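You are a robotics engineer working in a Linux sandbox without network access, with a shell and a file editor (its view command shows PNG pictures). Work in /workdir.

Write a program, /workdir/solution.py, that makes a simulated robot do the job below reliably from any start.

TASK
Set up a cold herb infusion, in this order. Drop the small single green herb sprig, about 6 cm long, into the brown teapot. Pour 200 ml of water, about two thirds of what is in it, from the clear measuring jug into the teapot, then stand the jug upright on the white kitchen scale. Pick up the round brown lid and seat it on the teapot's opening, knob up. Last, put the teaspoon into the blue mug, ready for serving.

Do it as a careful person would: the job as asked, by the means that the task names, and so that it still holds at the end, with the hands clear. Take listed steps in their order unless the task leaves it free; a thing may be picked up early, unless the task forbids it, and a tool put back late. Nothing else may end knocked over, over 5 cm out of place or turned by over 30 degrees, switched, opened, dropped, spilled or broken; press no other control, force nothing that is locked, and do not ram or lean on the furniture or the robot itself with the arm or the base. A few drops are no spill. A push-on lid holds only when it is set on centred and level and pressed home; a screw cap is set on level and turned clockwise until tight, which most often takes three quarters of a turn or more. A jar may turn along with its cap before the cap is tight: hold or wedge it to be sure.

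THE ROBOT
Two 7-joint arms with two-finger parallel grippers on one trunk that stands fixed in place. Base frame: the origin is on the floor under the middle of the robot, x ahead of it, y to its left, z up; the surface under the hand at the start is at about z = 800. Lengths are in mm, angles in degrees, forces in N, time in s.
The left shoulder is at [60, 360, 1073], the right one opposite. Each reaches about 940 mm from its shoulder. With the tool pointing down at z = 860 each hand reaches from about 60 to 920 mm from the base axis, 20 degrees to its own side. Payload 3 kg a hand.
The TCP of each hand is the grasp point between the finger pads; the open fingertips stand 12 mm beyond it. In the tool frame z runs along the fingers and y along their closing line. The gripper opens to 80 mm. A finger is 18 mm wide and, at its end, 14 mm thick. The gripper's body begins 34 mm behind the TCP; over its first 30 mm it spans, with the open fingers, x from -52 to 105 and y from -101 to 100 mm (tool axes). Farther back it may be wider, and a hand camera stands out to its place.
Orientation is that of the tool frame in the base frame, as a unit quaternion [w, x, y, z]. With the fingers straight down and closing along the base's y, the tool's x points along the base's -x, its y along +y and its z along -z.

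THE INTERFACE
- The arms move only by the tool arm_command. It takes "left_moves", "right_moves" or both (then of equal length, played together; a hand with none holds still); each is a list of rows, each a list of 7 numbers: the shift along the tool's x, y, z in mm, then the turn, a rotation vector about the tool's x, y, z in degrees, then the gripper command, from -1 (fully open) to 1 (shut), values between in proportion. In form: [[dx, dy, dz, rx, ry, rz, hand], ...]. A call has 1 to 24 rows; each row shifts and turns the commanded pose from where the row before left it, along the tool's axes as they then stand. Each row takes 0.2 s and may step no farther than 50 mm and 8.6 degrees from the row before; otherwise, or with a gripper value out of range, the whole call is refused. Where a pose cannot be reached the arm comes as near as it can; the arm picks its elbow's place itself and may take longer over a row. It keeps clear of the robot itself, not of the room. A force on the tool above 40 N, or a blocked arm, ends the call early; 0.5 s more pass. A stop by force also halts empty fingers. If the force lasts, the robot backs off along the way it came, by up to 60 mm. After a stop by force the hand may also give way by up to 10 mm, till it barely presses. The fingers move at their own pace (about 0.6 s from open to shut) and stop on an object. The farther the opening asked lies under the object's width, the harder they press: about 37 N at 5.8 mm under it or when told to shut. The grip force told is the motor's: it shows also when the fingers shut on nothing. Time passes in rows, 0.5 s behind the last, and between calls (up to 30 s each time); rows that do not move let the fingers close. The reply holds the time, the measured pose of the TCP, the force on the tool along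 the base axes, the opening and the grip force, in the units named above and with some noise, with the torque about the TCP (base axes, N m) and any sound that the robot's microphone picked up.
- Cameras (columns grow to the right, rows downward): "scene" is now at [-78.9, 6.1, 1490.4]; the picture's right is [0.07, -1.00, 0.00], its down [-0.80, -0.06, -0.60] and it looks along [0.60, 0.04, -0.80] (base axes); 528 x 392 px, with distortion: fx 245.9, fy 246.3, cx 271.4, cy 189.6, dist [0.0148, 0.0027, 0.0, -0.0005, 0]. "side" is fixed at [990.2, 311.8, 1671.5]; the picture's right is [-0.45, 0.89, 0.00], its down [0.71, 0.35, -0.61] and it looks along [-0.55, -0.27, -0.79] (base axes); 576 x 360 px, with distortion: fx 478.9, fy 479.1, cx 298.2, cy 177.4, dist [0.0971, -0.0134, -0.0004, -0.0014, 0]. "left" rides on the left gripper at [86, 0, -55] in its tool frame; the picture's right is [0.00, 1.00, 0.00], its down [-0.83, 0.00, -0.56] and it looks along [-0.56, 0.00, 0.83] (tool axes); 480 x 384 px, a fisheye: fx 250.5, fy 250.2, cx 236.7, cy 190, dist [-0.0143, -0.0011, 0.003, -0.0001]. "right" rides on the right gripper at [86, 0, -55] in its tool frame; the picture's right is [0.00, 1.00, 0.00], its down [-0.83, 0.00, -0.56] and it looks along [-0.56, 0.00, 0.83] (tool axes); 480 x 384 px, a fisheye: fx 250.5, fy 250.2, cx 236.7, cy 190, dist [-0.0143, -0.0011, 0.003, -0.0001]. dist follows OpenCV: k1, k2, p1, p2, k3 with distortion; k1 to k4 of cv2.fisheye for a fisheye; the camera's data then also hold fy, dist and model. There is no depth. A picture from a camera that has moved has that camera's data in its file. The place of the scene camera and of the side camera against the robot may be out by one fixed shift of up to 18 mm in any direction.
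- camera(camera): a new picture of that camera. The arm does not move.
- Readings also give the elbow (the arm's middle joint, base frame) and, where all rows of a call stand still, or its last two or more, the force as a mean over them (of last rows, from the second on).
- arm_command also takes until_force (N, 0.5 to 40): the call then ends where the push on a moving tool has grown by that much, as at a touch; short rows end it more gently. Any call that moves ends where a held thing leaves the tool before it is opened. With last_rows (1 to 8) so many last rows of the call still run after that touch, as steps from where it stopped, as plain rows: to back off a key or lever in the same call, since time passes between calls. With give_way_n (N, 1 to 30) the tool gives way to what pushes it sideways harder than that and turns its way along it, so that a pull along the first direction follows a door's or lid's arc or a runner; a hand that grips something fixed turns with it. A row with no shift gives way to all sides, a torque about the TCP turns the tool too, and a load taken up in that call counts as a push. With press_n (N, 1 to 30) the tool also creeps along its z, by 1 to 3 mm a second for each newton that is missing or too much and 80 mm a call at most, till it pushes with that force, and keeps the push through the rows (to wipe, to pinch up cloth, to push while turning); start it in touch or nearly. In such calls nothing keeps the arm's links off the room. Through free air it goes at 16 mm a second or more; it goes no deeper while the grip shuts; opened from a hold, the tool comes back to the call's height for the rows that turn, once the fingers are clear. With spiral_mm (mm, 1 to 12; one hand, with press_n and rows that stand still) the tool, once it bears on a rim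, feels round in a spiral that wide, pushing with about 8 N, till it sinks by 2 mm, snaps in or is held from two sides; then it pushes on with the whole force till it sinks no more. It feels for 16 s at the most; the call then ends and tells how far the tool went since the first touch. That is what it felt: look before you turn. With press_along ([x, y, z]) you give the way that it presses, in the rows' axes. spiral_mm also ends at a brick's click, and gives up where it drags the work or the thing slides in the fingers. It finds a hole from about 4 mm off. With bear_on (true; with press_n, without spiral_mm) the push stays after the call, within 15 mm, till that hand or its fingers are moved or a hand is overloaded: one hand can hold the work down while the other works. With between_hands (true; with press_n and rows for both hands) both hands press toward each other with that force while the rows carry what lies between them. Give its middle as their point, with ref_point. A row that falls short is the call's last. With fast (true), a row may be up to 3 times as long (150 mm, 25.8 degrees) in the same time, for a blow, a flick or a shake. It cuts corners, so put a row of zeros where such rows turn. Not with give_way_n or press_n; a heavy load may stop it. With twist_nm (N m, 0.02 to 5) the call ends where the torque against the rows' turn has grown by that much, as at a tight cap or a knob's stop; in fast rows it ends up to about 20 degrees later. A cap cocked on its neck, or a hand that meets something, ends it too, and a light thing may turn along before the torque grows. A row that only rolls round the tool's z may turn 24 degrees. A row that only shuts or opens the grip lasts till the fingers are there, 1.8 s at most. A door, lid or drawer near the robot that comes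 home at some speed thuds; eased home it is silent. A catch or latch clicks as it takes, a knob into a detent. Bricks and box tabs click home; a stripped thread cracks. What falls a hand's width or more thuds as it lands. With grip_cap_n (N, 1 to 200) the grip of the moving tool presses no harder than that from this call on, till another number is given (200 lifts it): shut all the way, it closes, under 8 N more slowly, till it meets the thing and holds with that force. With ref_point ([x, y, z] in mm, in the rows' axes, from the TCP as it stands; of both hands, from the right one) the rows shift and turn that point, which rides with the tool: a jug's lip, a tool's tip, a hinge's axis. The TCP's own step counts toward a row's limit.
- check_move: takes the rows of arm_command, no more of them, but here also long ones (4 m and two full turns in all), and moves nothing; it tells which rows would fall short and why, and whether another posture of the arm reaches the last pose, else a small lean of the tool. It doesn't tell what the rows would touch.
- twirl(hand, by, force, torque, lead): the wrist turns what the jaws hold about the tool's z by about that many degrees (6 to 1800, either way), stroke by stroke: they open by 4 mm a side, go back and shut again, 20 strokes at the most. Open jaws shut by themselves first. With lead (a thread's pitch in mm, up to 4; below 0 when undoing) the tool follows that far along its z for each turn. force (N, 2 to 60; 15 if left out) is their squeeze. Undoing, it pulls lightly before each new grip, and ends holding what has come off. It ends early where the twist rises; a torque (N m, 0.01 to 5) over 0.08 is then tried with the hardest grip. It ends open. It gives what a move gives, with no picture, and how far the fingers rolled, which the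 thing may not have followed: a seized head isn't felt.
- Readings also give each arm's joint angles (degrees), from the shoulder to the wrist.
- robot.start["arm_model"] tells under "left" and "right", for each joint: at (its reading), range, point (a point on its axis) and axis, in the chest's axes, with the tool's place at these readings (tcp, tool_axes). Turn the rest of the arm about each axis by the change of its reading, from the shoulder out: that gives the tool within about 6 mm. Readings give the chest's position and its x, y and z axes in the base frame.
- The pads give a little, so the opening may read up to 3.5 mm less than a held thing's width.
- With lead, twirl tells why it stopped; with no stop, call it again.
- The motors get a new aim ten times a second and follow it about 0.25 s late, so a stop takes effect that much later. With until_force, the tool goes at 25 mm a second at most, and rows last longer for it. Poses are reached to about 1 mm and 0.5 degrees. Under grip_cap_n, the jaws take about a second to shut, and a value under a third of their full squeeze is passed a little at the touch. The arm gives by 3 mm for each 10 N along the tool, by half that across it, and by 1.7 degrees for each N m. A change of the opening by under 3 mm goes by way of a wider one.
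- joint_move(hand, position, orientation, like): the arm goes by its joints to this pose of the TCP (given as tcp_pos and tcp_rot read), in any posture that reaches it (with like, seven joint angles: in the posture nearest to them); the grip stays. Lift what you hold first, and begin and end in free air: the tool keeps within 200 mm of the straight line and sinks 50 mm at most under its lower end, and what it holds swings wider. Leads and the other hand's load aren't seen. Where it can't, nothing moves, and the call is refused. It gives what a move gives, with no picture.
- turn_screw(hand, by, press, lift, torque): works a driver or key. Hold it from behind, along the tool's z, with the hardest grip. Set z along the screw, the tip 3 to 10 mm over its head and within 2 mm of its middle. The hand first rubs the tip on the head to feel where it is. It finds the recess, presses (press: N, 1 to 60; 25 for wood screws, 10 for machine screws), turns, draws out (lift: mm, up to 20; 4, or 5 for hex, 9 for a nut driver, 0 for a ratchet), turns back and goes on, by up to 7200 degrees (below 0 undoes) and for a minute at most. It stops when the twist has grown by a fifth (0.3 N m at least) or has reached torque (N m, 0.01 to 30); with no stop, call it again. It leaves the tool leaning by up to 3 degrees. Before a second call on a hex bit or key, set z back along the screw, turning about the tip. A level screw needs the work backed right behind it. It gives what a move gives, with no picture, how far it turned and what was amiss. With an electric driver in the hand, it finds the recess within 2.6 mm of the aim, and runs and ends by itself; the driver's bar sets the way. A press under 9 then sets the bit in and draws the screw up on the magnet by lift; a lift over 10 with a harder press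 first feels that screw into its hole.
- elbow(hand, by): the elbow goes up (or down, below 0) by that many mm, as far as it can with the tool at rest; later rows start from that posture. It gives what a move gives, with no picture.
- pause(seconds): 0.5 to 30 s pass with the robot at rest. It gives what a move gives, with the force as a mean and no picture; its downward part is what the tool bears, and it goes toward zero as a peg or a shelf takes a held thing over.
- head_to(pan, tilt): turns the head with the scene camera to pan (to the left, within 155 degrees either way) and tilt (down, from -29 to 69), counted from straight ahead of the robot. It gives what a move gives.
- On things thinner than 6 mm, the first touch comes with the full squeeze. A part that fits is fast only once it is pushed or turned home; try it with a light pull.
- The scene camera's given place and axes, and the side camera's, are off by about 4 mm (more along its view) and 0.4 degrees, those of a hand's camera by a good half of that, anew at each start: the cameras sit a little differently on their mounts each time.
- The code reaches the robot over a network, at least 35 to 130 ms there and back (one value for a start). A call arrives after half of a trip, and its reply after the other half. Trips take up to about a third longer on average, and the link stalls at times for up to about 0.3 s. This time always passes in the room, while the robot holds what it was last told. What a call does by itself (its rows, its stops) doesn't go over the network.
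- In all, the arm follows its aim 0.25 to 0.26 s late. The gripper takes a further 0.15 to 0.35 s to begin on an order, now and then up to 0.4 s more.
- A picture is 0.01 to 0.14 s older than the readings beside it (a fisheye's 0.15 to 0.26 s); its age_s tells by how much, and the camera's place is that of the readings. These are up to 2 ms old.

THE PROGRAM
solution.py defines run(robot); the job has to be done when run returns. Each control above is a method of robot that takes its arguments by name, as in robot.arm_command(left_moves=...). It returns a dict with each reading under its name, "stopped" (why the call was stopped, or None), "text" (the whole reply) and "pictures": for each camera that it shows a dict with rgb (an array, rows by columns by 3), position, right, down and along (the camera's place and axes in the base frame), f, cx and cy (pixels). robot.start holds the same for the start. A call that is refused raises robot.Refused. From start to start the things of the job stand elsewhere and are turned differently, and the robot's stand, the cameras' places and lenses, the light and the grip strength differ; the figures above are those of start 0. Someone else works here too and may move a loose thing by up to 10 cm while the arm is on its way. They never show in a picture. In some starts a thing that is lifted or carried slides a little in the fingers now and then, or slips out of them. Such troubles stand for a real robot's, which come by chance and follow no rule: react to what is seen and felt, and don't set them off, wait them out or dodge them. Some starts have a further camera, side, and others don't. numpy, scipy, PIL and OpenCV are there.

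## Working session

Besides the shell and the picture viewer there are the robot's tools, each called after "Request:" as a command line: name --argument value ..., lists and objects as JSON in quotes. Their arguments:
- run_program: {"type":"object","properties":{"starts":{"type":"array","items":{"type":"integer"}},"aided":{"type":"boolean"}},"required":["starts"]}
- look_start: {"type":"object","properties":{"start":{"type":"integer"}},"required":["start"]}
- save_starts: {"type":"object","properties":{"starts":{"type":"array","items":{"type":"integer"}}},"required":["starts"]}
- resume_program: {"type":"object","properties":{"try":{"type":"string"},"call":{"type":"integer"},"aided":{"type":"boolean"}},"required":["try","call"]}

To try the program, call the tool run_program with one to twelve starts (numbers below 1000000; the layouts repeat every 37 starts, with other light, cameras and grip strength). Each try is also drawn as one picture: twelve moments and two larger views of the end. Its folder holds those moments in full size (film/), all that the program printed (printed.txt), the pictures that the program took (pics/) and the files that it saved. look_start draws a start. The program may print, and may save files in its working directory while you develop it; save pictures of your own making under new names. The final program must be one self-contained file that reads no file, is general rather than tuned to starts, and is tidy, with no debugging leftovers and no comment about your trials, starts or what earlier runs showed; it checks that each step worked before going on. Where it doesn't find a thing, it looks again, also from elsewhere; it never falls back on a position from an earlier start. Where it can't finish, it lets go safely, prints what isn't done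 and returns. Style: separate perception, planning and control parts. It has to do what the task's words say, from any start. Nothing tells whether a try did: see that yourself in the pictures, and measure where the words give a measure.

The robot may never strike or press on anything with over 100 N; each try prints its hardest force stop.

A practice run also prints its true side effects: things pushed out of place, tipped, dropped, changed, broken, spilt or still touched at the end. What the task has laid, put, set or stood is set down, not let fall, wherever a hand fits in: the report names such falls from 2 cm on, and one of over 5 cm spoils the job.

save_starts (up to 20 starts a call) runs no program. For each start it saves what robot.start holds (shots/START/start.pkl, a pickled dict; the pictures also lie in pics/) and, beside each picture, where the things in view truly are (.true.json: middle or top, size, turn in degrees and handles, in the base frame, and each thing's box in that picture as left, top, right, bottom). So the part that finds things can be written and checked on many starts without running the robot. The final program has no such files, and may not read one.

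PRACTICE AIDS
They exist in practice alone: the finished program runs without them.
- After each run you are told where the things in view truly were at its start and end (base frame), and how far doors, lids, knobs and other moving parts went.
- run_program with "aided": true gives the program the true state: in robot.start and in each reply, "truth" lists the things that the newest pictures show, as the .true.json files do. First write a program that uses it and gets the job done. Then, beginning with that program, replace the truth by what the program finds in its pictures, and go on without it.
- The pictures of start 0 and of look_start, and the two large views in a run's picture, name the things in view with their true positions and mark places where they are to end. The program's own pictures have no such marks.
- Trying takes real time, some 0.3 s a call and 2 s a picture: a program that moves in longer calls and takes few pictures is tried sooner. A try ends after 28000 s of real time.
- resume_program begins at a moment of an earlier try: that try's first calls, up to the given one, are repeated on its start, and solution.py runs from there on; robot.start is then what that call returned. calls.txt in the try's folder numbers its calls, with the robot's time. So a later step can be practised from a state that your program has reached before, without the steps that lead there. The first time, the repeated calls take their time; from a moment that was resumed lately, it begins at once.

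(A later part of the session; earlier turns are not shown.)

```bash
cd /workdir; sed -n 1,420p solution.py
```

```text
"""Sets up a cold herb infusion: sprig, water, lid, spoon.

The file has four parts: geometry (poses and the shapes of the things), perception (finding the
things in the hand cameras' pictures), planning (grasps and paths that are in reach and clear) and
control (moving the arms and checking each step). Lengths are in mm, angles in degrees.
"""
from collections import namedtuple
from functools import lru_cache
from itertools import product

import cv2
import numpy as np
from scipy import ndimage
from scipy.spatial.transform import Rotation

# ======================================================================================
# Geometry
# ======================================================================================

TABLE_Z = 800.0
Y, Z = np.eye(3)[1:]
DOWN = np.diag([-1.0, 1.0, -1.0])       # tool axes with the fingers pointing straight down
HAND_CAMERA = np.array([86.0, 0.0, -55.0])
FINGERTIP = 12.0

# Shapes of the things; heights count from the surface that they stand on.
POT_HEIGHT, POT_MOUTH = 119.0, 39.0
JUG_HEIGHT, JUG_RIM, JUG_FOOT, JUG_WALL_SLOPE = 145.0, 58.5, 48.0, 4.0
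JUG_FULL_LEVEL, JUG_POURED_LEVEL = 43.0, 19.0
JUG_LIP = np.array([-72.0, 0.0, 142.0])  # jug axes: x towards the handle, z up
LID_RADIUS, LID_EDGE_HEIGHT, LID_HEIGHT = 42.5, 12.0, 40.0
LID_SEAT_HEIGHT = 109.5                  # of the lid's underside when it sits on the teapot
MUG_HEIGHT, MUG_RADIUS, MUG_FLOOR = 95.0, 39.0, 6.0
SCALE_HEIGHT = 18.0
PAN_MIDDLE, DISPLAY_MIDDLE = (22.0, 0.0, SCALE_HEIGHT), (-84.0, 0.0, SCALE_HEIGHT)
SPOON_TIP = 70.0                         # from the spoon's middle to either end
# Along the spoon: distance from its middle, half width and height.
SPOON_PROFILE = np.array([(-68, 2.5, 2.5), (-62, 4.3, 2), (-50, 4, 2), (-30, 3.3, 5), (0, 2.2, 10), (20, 2, 13),
                          (25, 5, 12), (31, 10.5, 11), (40, 14, 10), (50, 14.3, 9), (60, 11.5, 8), (67, 6.5, 7),
                          (70, 1, 6.5)])

# Each thing as upright cylinders: (offset along its yaw, offset across, radius, height).
BULK = {
    "teapot": [(0, 0, 70, 85), (0, 0, 60, 108), (0, 0, 47, 119), (-78, 0, 18, 70),
               (-100, 0, 14, 100), (-119, 0, 11, 119), (80, 0, 11, 102), (98, 0, 11, 102),
               (113, 0, 11, 92)],
    "jug": [(0, 0, 60, 145), (-58, 0, 15, 145), (70, 0, 13, 139), (88, 0, 14, 136)],
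    "lid": [(0, 0, 43, 22), (0, 0, 11, 40)],
    "mug": [(0, 0, 39, 95), (48, 0, 10, 88), (66, 0, 11, 82)],
    "scale": [(a, b, 52, 19) for a in (-65, 0, 65) for b in (-40, 40)],
    "sprig": [(-15, 0, 16, 12), (15, 0, 16, 12)],
    "spoon": [(a, 0, 9, 14) for a in range(-64, 30, 15)] + [(38, 0, 16, 12), (55, 0, 16, 12)],
}


class Thing(namedtuple("Thing", "x y yaw z", defaults=(0.0, TABLE_Z))):
    """Where a thing stands. The yaw points to the handle (teapot, jug, mug), to the bowl (spoon),
    along the stem (sprig) or away from the display (scale)."""

    def point(self, local):
        """Base-frame position of points given in the thing's own axes."""
        return np.asarray(local, float) @ turn(Z, self.yaw).T + [self.x, self.y, self.z]

    def distance_to(self, other):
        return float(np.hypot(self.x - other.x, self.y - other.y))


# How a hand holds a thing: the tool's place and axes in the thing's own axes.
Hold = namedtuple("Hold", "place axes")


def turn(axis, degrees):
    return Rotation.from_rotvec(np.radians(degrees) * np.asarray(axis, float)).as_matrix()


def heading(degrees):
    """Horizontal unit vector(s) at the given azimuth."""
    angle = np.radians(degrees)
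    return np.stack([np.cos(angle), np.sin(angle), np.zeros_like(angle)], -1)


def grid_points(xs, ys, zs):
    return np.array(list(product(xs, ys, zs)), float)


def wrap(degrees):
    return (degrees + 180.0) % 360.0 - 180.0


# A pose is a vector of 7: the TCP's position, a spin about the vertical that is not wrapped (so that
# a path knows which way round the wrist goes) and a lean from straight down as a rotation vector.
# Poses are interpolated linearly.

def make_pose(position, spin, axes=None):
    if axes is None:
        return np.array([*position, spin, 0.0, 0.0, 0.0])
    lean = Rotation.from_matrix(turn(Z, -spin) @ axes @ DOWN).as_rotvec(degrees=True)
    return np.array([*position, spin, *lean])


def tool_axes(poses):
    flat = np.reshape(poses, (-1, 7))
    rotation = (Rotation.from_euler("z", flat[:, 3:4], degrees=True)
                * Rotation.from_rotvec(flat[:, 4:], degrees=True))
    return (rotation.as_matrix() @ DOWN).reshape(*np.shape(poses)[:-1], 3, 3)


def spin_of(axes, near):
    """The spin, within half a turn of near, that leaves the least lean for these tool axes."""
    spin = np.degrees(np.arctan2(-axes[1, 0] - axes[0, 1], axes[1, 1] - axes[0, 0]))
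    return near + wrap(spin - near)


def shifted(pose, shift):
    return pose + np.r_[shift, np.zeros(4)]


def at_height(pose, z):
    return shifted(pose, (z - pose[2]) * Z)


def backed_off(pose, distance):
    return shifted(pose, -distance * tool_axes(pose)[:, 2])


def subdivide(paths, step, turn_step):
    """Points along paths (..., keys, 7) at most step and turn_step apart, without the first key."""
    parts = []
    for k in range(paths.shape[-2] - 1):
        start = paths[..., k:k + 1, :]
        change = paths[..., k + 1:k + 2, :] - start
        shift = np.linalg.norm(change[..., :3], axis=-1).max()
        swing = (np.abs(change[..., 3]) + np.linalg.norm(change[..., 4:], axis=-1)).max()
        count = int(max(1, np.ceil(shift / step), np.ceil(swing / turn_step)))
        parts.append(start + change * (np.arange(1, count + 1) / count)[:, None])
    return np.concatenate(parts, axis=-2)


# ======================================================================================
# Perception
# ======================================================================================

WORK_AREA = (290.0, 800.0, -560.0, 560.0)       # x and y range in which things are looked for
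FINGER_PARTS = [((0, 12), (14, 12), (17, -8), (0, -8)), ((6, -6), (17, -4), (31, -24), (31, -38), (12, -38))]


def ramp(values, none, full):
    return np.clip((values - none) / (full - none), 0, 1)


# How much a pixel looks like each material, from its brightness and its red and blue against green,
# all as logarithms and counted from those of the table's wood.
MATERIALS = {
    "wood": lambda light, red, blue: ramp(np.hypot(red, blue - red), 0.4, 0.15) * ramp(light, -1.2, -0.7),
    "dark": lambda light, red, blue: ramp(light, -0.15, -0.9) * ramp(blue, 0.9, 0.6),
    "glaze": lambda light, red, blue: ramp(red, 0.04, 0.26) * ramp(light, -0.1, -0.5) * ramp(light, -2.5, -1.3),
    "hollow": lambda light, red, blue: np.maximum(ramp(light, -1.1, -2.4),
                                                  ramp(red, 0.15, -0.2) * ramp(light, -0.1, -0.5)),
    "glass": lambda light, red, blue: ramp(blue - red, -0.1, 0.7) * 2.5,
    "water": lambda light, red, blue: (ramp(blue - red, 0.1, 0.35) * ramp(blue - red, 0.8, 0.6)
                                       * ramp(light, -0.7, -0.4)),
    "tint": lambda light, red, blue: -red,
    "pale": lambda light, red, blue: ramp(blue - red, 0.1, 0.65),
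    "blue": lambda light, red, blue: ramp(blue - red, 0.9, 1.35),
    "white": lambda light, red, blue: ramp(blue - red, 0.25, 0.7) * ramp(light, -0.2, 0.3),
    "green": lambda light, red, blue: ramp(red, -0.06, -0.22) * ramp(blue, 0.3, 0.05) * ramp(light, 0.05, -0.25),
    "steel": lambda light, red, blue: np.minimum(1, ramp(blue - red, 0.1, 0.65)
                                                 + ramp(light, -0.15, -1.1) * ramp(red, 0.2, 0.05)),
}


class Picture:
    """A hand camera's picture. Counting its colours from the wood's takes out the light and the camera's
    colour cast. What the hand hides is NaN."""

    def __init__(self, data, pose, opening):
        self.data, self.pose, self.opening = data, pose, opening
        self.position = np.float32(data["position"])
        self.axes = np.float32([data["right"], data["down"], data["along"]])
        logs = np.log(cv2.GaussianBlur(np.float32(data["rgb"]), (0, 0), 0.6) + 6)
        colours = np.dstack([logs.mean(2), logs[..., 0] - logs[..., 1], logs[..., 2] - logs[..., 1]])
        colours[self.hidden()] = np.nan
        self.colours = np.moveaxis(colours - self.wood_colour(colours), 2, 0)

    def project(self, points):
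        seen = (np.asarray(points, np.float32) - self.position) @ self.axes.T
        off_axis = np.hypot(seen[..., 0], seen[..., 1]) + 1e-6
        angle = np.arctan2(off_axis, seen[..., 2])
        bent = angle * np.polyval(np.float32([*self.data["dist"][::-1], 1]), np.minimum(angle, 1.3) ** 2)
        focal, centre = [self.data["f"], self.data["fy"]], [self.data["cx"], self.data["cy"]]
        return seen[..., :2] * (bent / off_axis)[..., None] * np.float32(focal) + np.float32(centre)

    def sample(self, image, points):
        """The image's values where the points (n, m, 3) appear."""
        return cv2.remap(image, self.project(points), None, cv2.INTER_LINEAR, borderValue=(np.nan,) * 4)

    @lru_cache(maxsize=24)
    def shade(self, material, blur=0.0):
        image = np.float32(MATERIALS[material](*self.colours))
        if not blur:
            return image
        seen = np.isfinite(image)
        weight = cv2.GaussianBlur(np.float32(seen), (0, 0), blur)
        return cv2.GaussianBlur(np.nan_to_num(image), (0, 0), blur) / np.where(seen, weight, np.nan)

    def from_tool(self, points):
        return self.pose[:3] + np.asarray(points, float) @ tool_axes(self.pose).T

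    def hidden(self):
        rows, columns = np.indices(self.data["rgb"].shape[:2])
        mask = np.uint8(np.hypot(columns - self.data["cx"], rows - self.data["cy"]) > 260)
        edge = self.project(self.from_tool(grid_points((23,), np.linspace(-130, 130, 27), (-34,))))
        mask[rows > np.interp(columns, *edge.T)] = 1
        for side, part in product((-1, 1), FINGER_PARTS):
            corners = [(x, side * (self.opening / 2 + y), z) for x in (-10, 10) for y, z in part]
            cv2.fillConvexPoly(mask, cv2.convexHull(np.int32(self.project(self.from_tool(corners)))), 1)
        return cv2.dilate(mask, np.ones((11, 11), np.uint8)) > 0

    def wood_colour(self, colours):
        seen = self.sample(colours, area_grid(WORK_AREA, 8, TABLE_Z)).reshape(-1, 3)
        seen = seen[(seen[:, 1] > 0.1) & (seen[:, 1] < 0.55) & (seen[:, 2] < -0.3)]
        if len(seen) < 20:
            return np.full(3, np.nan, np.float32)
        return np.median(seen[seen[:, 0] >= np.percentile(seen[:, 0], 25)], axis=0)


def area_grid(area, step, z):
    """Points (x, y, 3) that cover an area at the height z."""
    x, y = np.meshgrid(np.arange(*area[:2], step), np.arange(*area[2:], step), indexing="ij")
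    return np.dstack([x, y, np.full_like(x, z)])


def area_around(thing, reach):
    return thing.x - reach, thing.x + reach, thing.y - reach, thing.y + reach


def fuse(pictures, points, values):
    """Mean of the values that the pictures give for the points; near views count most. NaN if none does."""
    weights = np.array([np.sum((points - picture.position) ** 2, axis=-1) ** -2.0 for picture in pictures])
    weights = weights * np.isfinite(values)
    return np.nansum(weights * values, 0) / np.where(weights.any(0), weights.sum(0), np.nan)


def top_view(pictures, material, points):
    """The material's shade at the points, 0 where they are out of view."""
    shades = [picture.sample(picture.shade(material), points) for picture in pictures]
    return np.nan_to_num(fuse(pictures, points, shades))


# ---- Outlines ------------------------------------------------------------------------
# A piece of outline is a row of points with tangents and radii, in the thing's own axes. The edge is seen
# at that radius from each point, square to the tangent and to the line of sight, with the material inside.

Outline = namedtuple("Outline", "material points tangents radii")


def curve(material, points):
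    """An edge that runs anticlockwise round the material, seen from above."""
    points = np.array(points, float)
    return Outline(material, (points[1:] + points[:-1]) / 2, np.diff(points, axis=0), np.zeros(len(points) - 1))


def ring(material, radius, height, count=36):
    angles = np.linspace(0, 360, count + 1)
    return curve(material, np.reshape(radius, (-1, 1)) / np.cos(np.pi / count) * heading(angles) + height * Z)


def tube(material, stations, count):
    """Both sides of a bent rod through the stations (x, z, radius)."""
    x, z, radii = (np.interp(np.linspace(0, len(stations) - 1, count), np.arange(len(stations)), column)
                   for column in np.transpose(stations))
    points = np.column_stack([x, 0 * x, z])
    tangents = np.gradient(points, axis=0)
    return Outline(material, np.vstack([points, points]), np.vstack([tangents, -tangents]), np.r_[radii, radii])


def ball(material, height, radius, count=36):
    tangents = heading(np.arange(count) * 360 / count)
    return Outline(material, np.tile(height * Z, (count, 1)), tangents, np.full(count, radius))


def plate(material, along, across, height, count):
    """The straight parts of the sides of a level rectangle, given by its ranges."""
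    corners = [(along[i], across[j], height) for i, j in ((0, 0), (1, 0), (1, 1), (0, 1), (0, 0))]
    sides = [curve(material, np.linspace(a, b, count + 3)[1:-1]) for a, b in zip(corners, corners[1:])]
    return Outline(material, *(np.concatenate([side[k] for side in sides]) for k in (1, 2, 3)))


def inverse(outline):
    return outline._replace(tangents=-outline.tangents)


JUG_RIM_RADII = np.interp(np.abs(wrap(np.linspace(0, 360, 49))), (0, 145, 165, 180), (59.5, 59.5, 64.5, 72))
SPOON_STATIONS = SPOON_PROFILE[1:-1, [0, 2, 1]]         # as (x, z, radius)

# A thing shows as a blob of some material, at a height, with a radius and at a place along the thing.
Blob = namedtuple("Blob", "material height radius along", defaults=(0.0,))
# The sharp outlines place a thing exactly; the rough ones only help to tell it from other things.
Model = namedtuple("Model", "blobs sharp rough least_support yaw_step", defaults=(10.0,))


def jug_model(level):
    """The jug with its water up to this level."""
    radius = np.interp(level, (0, JUG_HEIGHT), (JUG_FOOT, JUG_RIM))
    return Model(
        [Blob("water", 0.7 * level, 48)],
        [ring("glass", JUG_RIM_RADII, JUG_HEIGHT, 48), ring("glass", radius, level),
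         tube("glass", [(66, 135, 10.5), (92, 133, 10.5)], 8), tube("glass", [(95, 125, 10.5), (95, 45, 10.5)], 5)],
        [ring("glass", JUG_FOOT, 2, 18)],
        0.4)


MODELS = {
    "teapot": Model(
        [Blob("hollow", POT_HEIGHT, 38), Blob("glaze", 75, 62)],
        [ring("hollow", POT_MOUTH - 1, POT_HEIGHT, 60),
         tube("dark", [(-82, 55, 17), (-97, 80, 11), (-108, 103, 8.5), (-120, 114, 7.5)], 10)],
        [ball("glaze", 71, 67), tube("dark", [(80, 100, 7.5), (100, 98, 7.5), (113, 72, 7.5), (110, 55, 7.5)], 8)],
        0.4),
    "scale": Model(
        [Blob("white", SCALE_HEIGHT, 90)],
        [plate("white", (-110, 110), (-85, 85), 15, 14)],
        [inverse(plate("white", (-95, -72), (-30, 30), SCALE_HEIGHT, 3))],
        0.4),
    "jug": jug_model(JUG_FULL_LEVEL),
    "mug": Model(
        [Blob("pale", 80, 38), Blob("blue", 50, 42)],
        [ring("pale", MUG_RADIUS + 0.8, MUG_HEIGHT),
         tube("blue", [(46, 80, 6), (63, 78, 5), (72, 55, 4.5), (61, 28, 4.5)], 12)],
        [inverse(ring("blue", 36.5, MUG_HEIGHT, 18)), ring("blue", MUG_RADIUS, 3, 18)],
        0.3),
    "lid": Model(
        [Blob("glaze", 15, 40)],
        [ring(material, LID_RADIUS, LID_EDGE_HEIGHT, 30) for material in ("dark", "glaze")],
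        [],
        0.5, 360.0),
    "spoon": Model(
        [Blob("pale", 8, 14, 46)],
        [tube("steel", SPOON_STATIONS[:5], 16), tube("pale", SPOON_STATIONS[6:], 9),
         curve("pale", [(68, -6, 6), (70, 0, 6), (68, 6, 6)]),
         curve("steel", [(-68, 2, 2), (-69, 0, 2), (-68, -2, 2)])],
        [],
        0.6, 5.0),
}
OTHER_LOOKS = {"jug": [jug_model(JUG_POURED_LEVEL)]}


def outline_fit(outlines, pictures, places, axes, blur, full=1.0):
    """For each placing (n, 3), (n, 3, 3): the mean step in shade across the outlines where they are in
    view, as a share of the full step. Outlines that are mostly out of view count for less."""
    total, count = np.zeros(len(places)), np.zeros(len(places))
    places, axes = np.float32(places), np.float32(axes).swapaxes(1, 2)
    for material, points, tangents, radii in outlines:
        centres, tangents = np.float32(points) @ axes + places[:, None], np.float32(tangents) @ axes
        radii, steps = np.float32(radii)[:, None], []
        for picture in pictures:
            sight = centres - picture.position
            distance = np.linalg.norm(sight, axis=-1, keepdims=True)
            outward = np.cross(sight, tangents)
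            outward /= np.linalg.norm(outward, axis=-1, keepdims=True) + 1e-6
            edge = radii / np.sqrt(np.maximum(1 - (radii / distance) ** 2, 0.3))
            gap = np.maximum((1 + blur) * distance / picture.data["f"], 1.3)
            inside = centres + np.where(edge > 0, np.maximum(edge - gap, 0), -gap) * outward
            shade = picture.shade(material, blur)
            step = picture.sample(shade, inside) - picture.sample(shade, centres + (edge + gap) * outward)
            steps.append(np.clip(step / full, -0.5, 1))
        steps = fuse(pictures, centres, steps)
        total += np.nansum(steps, axis=1)
        count += np.isfinite(steps).sum(axis=1)
    return total / np.maximum(count, 0.6 * sum(len(outline.radii) for outline in outlines))


def climb(score, start, steps, rounds):
    """Pattern search for the best of score(candidates), with steps that halve when nothing is gained."""
    best, steps = np.array(start, float), np.array(steps, float)
    pattern = np.array(list(product(*[(0, -1, 1) if step else (0,) for step in steps])))
    for _ in range(rounds):
        scores = score(best + pattern * steps)
        winner = int(np.argmax(scores))
        best = best + pattern[winner] * steps
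        if winner == 0:
            steps /= 2
    return best, scores[winner]


# ---- Things on the table -------------------------------------------------------------

def find_blobs(pictures, blob, area, count):
    """Middles of the patches that look most like the blob and least like their surroundings."""
    step = max(2.0, blob.radius / 8)
    points = area_grid(area + 1.8 * blob.radius * np.array([-1, 1, -1, 1]), step, TABLE_Z + blob.height)
    reach = np.hypot(*np.mgrid[-15:16, -15:16]) * step / blob.radius
    disc, around = reach < 1, (reach > 1.25) & (reach < 1.8)
    kernel = disc / disc.sum() - around / around.sum()
    contrast = cv2.filter2D(np.float32(top_view(pictures, blob.material, points)), -1, kernel)
    x, y = points[..., 0], points[..., 1]
    peaks = ((contrast == ndimage.maximum_filter(contrast, 11)) & (contrast > 0.03)
             & (x > area[0]) & (x < area[1]) & (y > area[2]) & (y < area[3]))
    return points[peaks][np.argsort(-contrast[peaks])[:count], :2]


class Matcher:
    """Fits a thing's outlines to pictures. Candidates are rows of x, y and yaw."""

    def __init__(self, model, pictures):
        self.model, self.pictures = model, pictures
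        self.yaws = np.arange(0, 360, self.model.yaw_step)
        self.turning = 0.4 * self.model.yaw_step * (len(self.yaws) > 1)

    def fit(self, candidates, outlines, blur, full):
        places = np.column_stack([candidates[:, :2], np.full(len(candidates), TABLE_Z)])
        axes = Rotation.from_euler("z", candidates[:, 2:], degrees=True).as_matrix()
        return outline_fit(outlines, self.pictures, places, axes, blur, full)

    def coarse(self, candidates):
        return self.fit(candidates, self.model.sharp + self.model.rough, 2.5, 0.5)

    def best_yaw(self, places):
        """The best candidate among places (n, yaws, 2) that go with the yaws."""
        candidates = np.column_stack([places.reshape(-1, 2), np.tile(self.yaws, len(places))])
```

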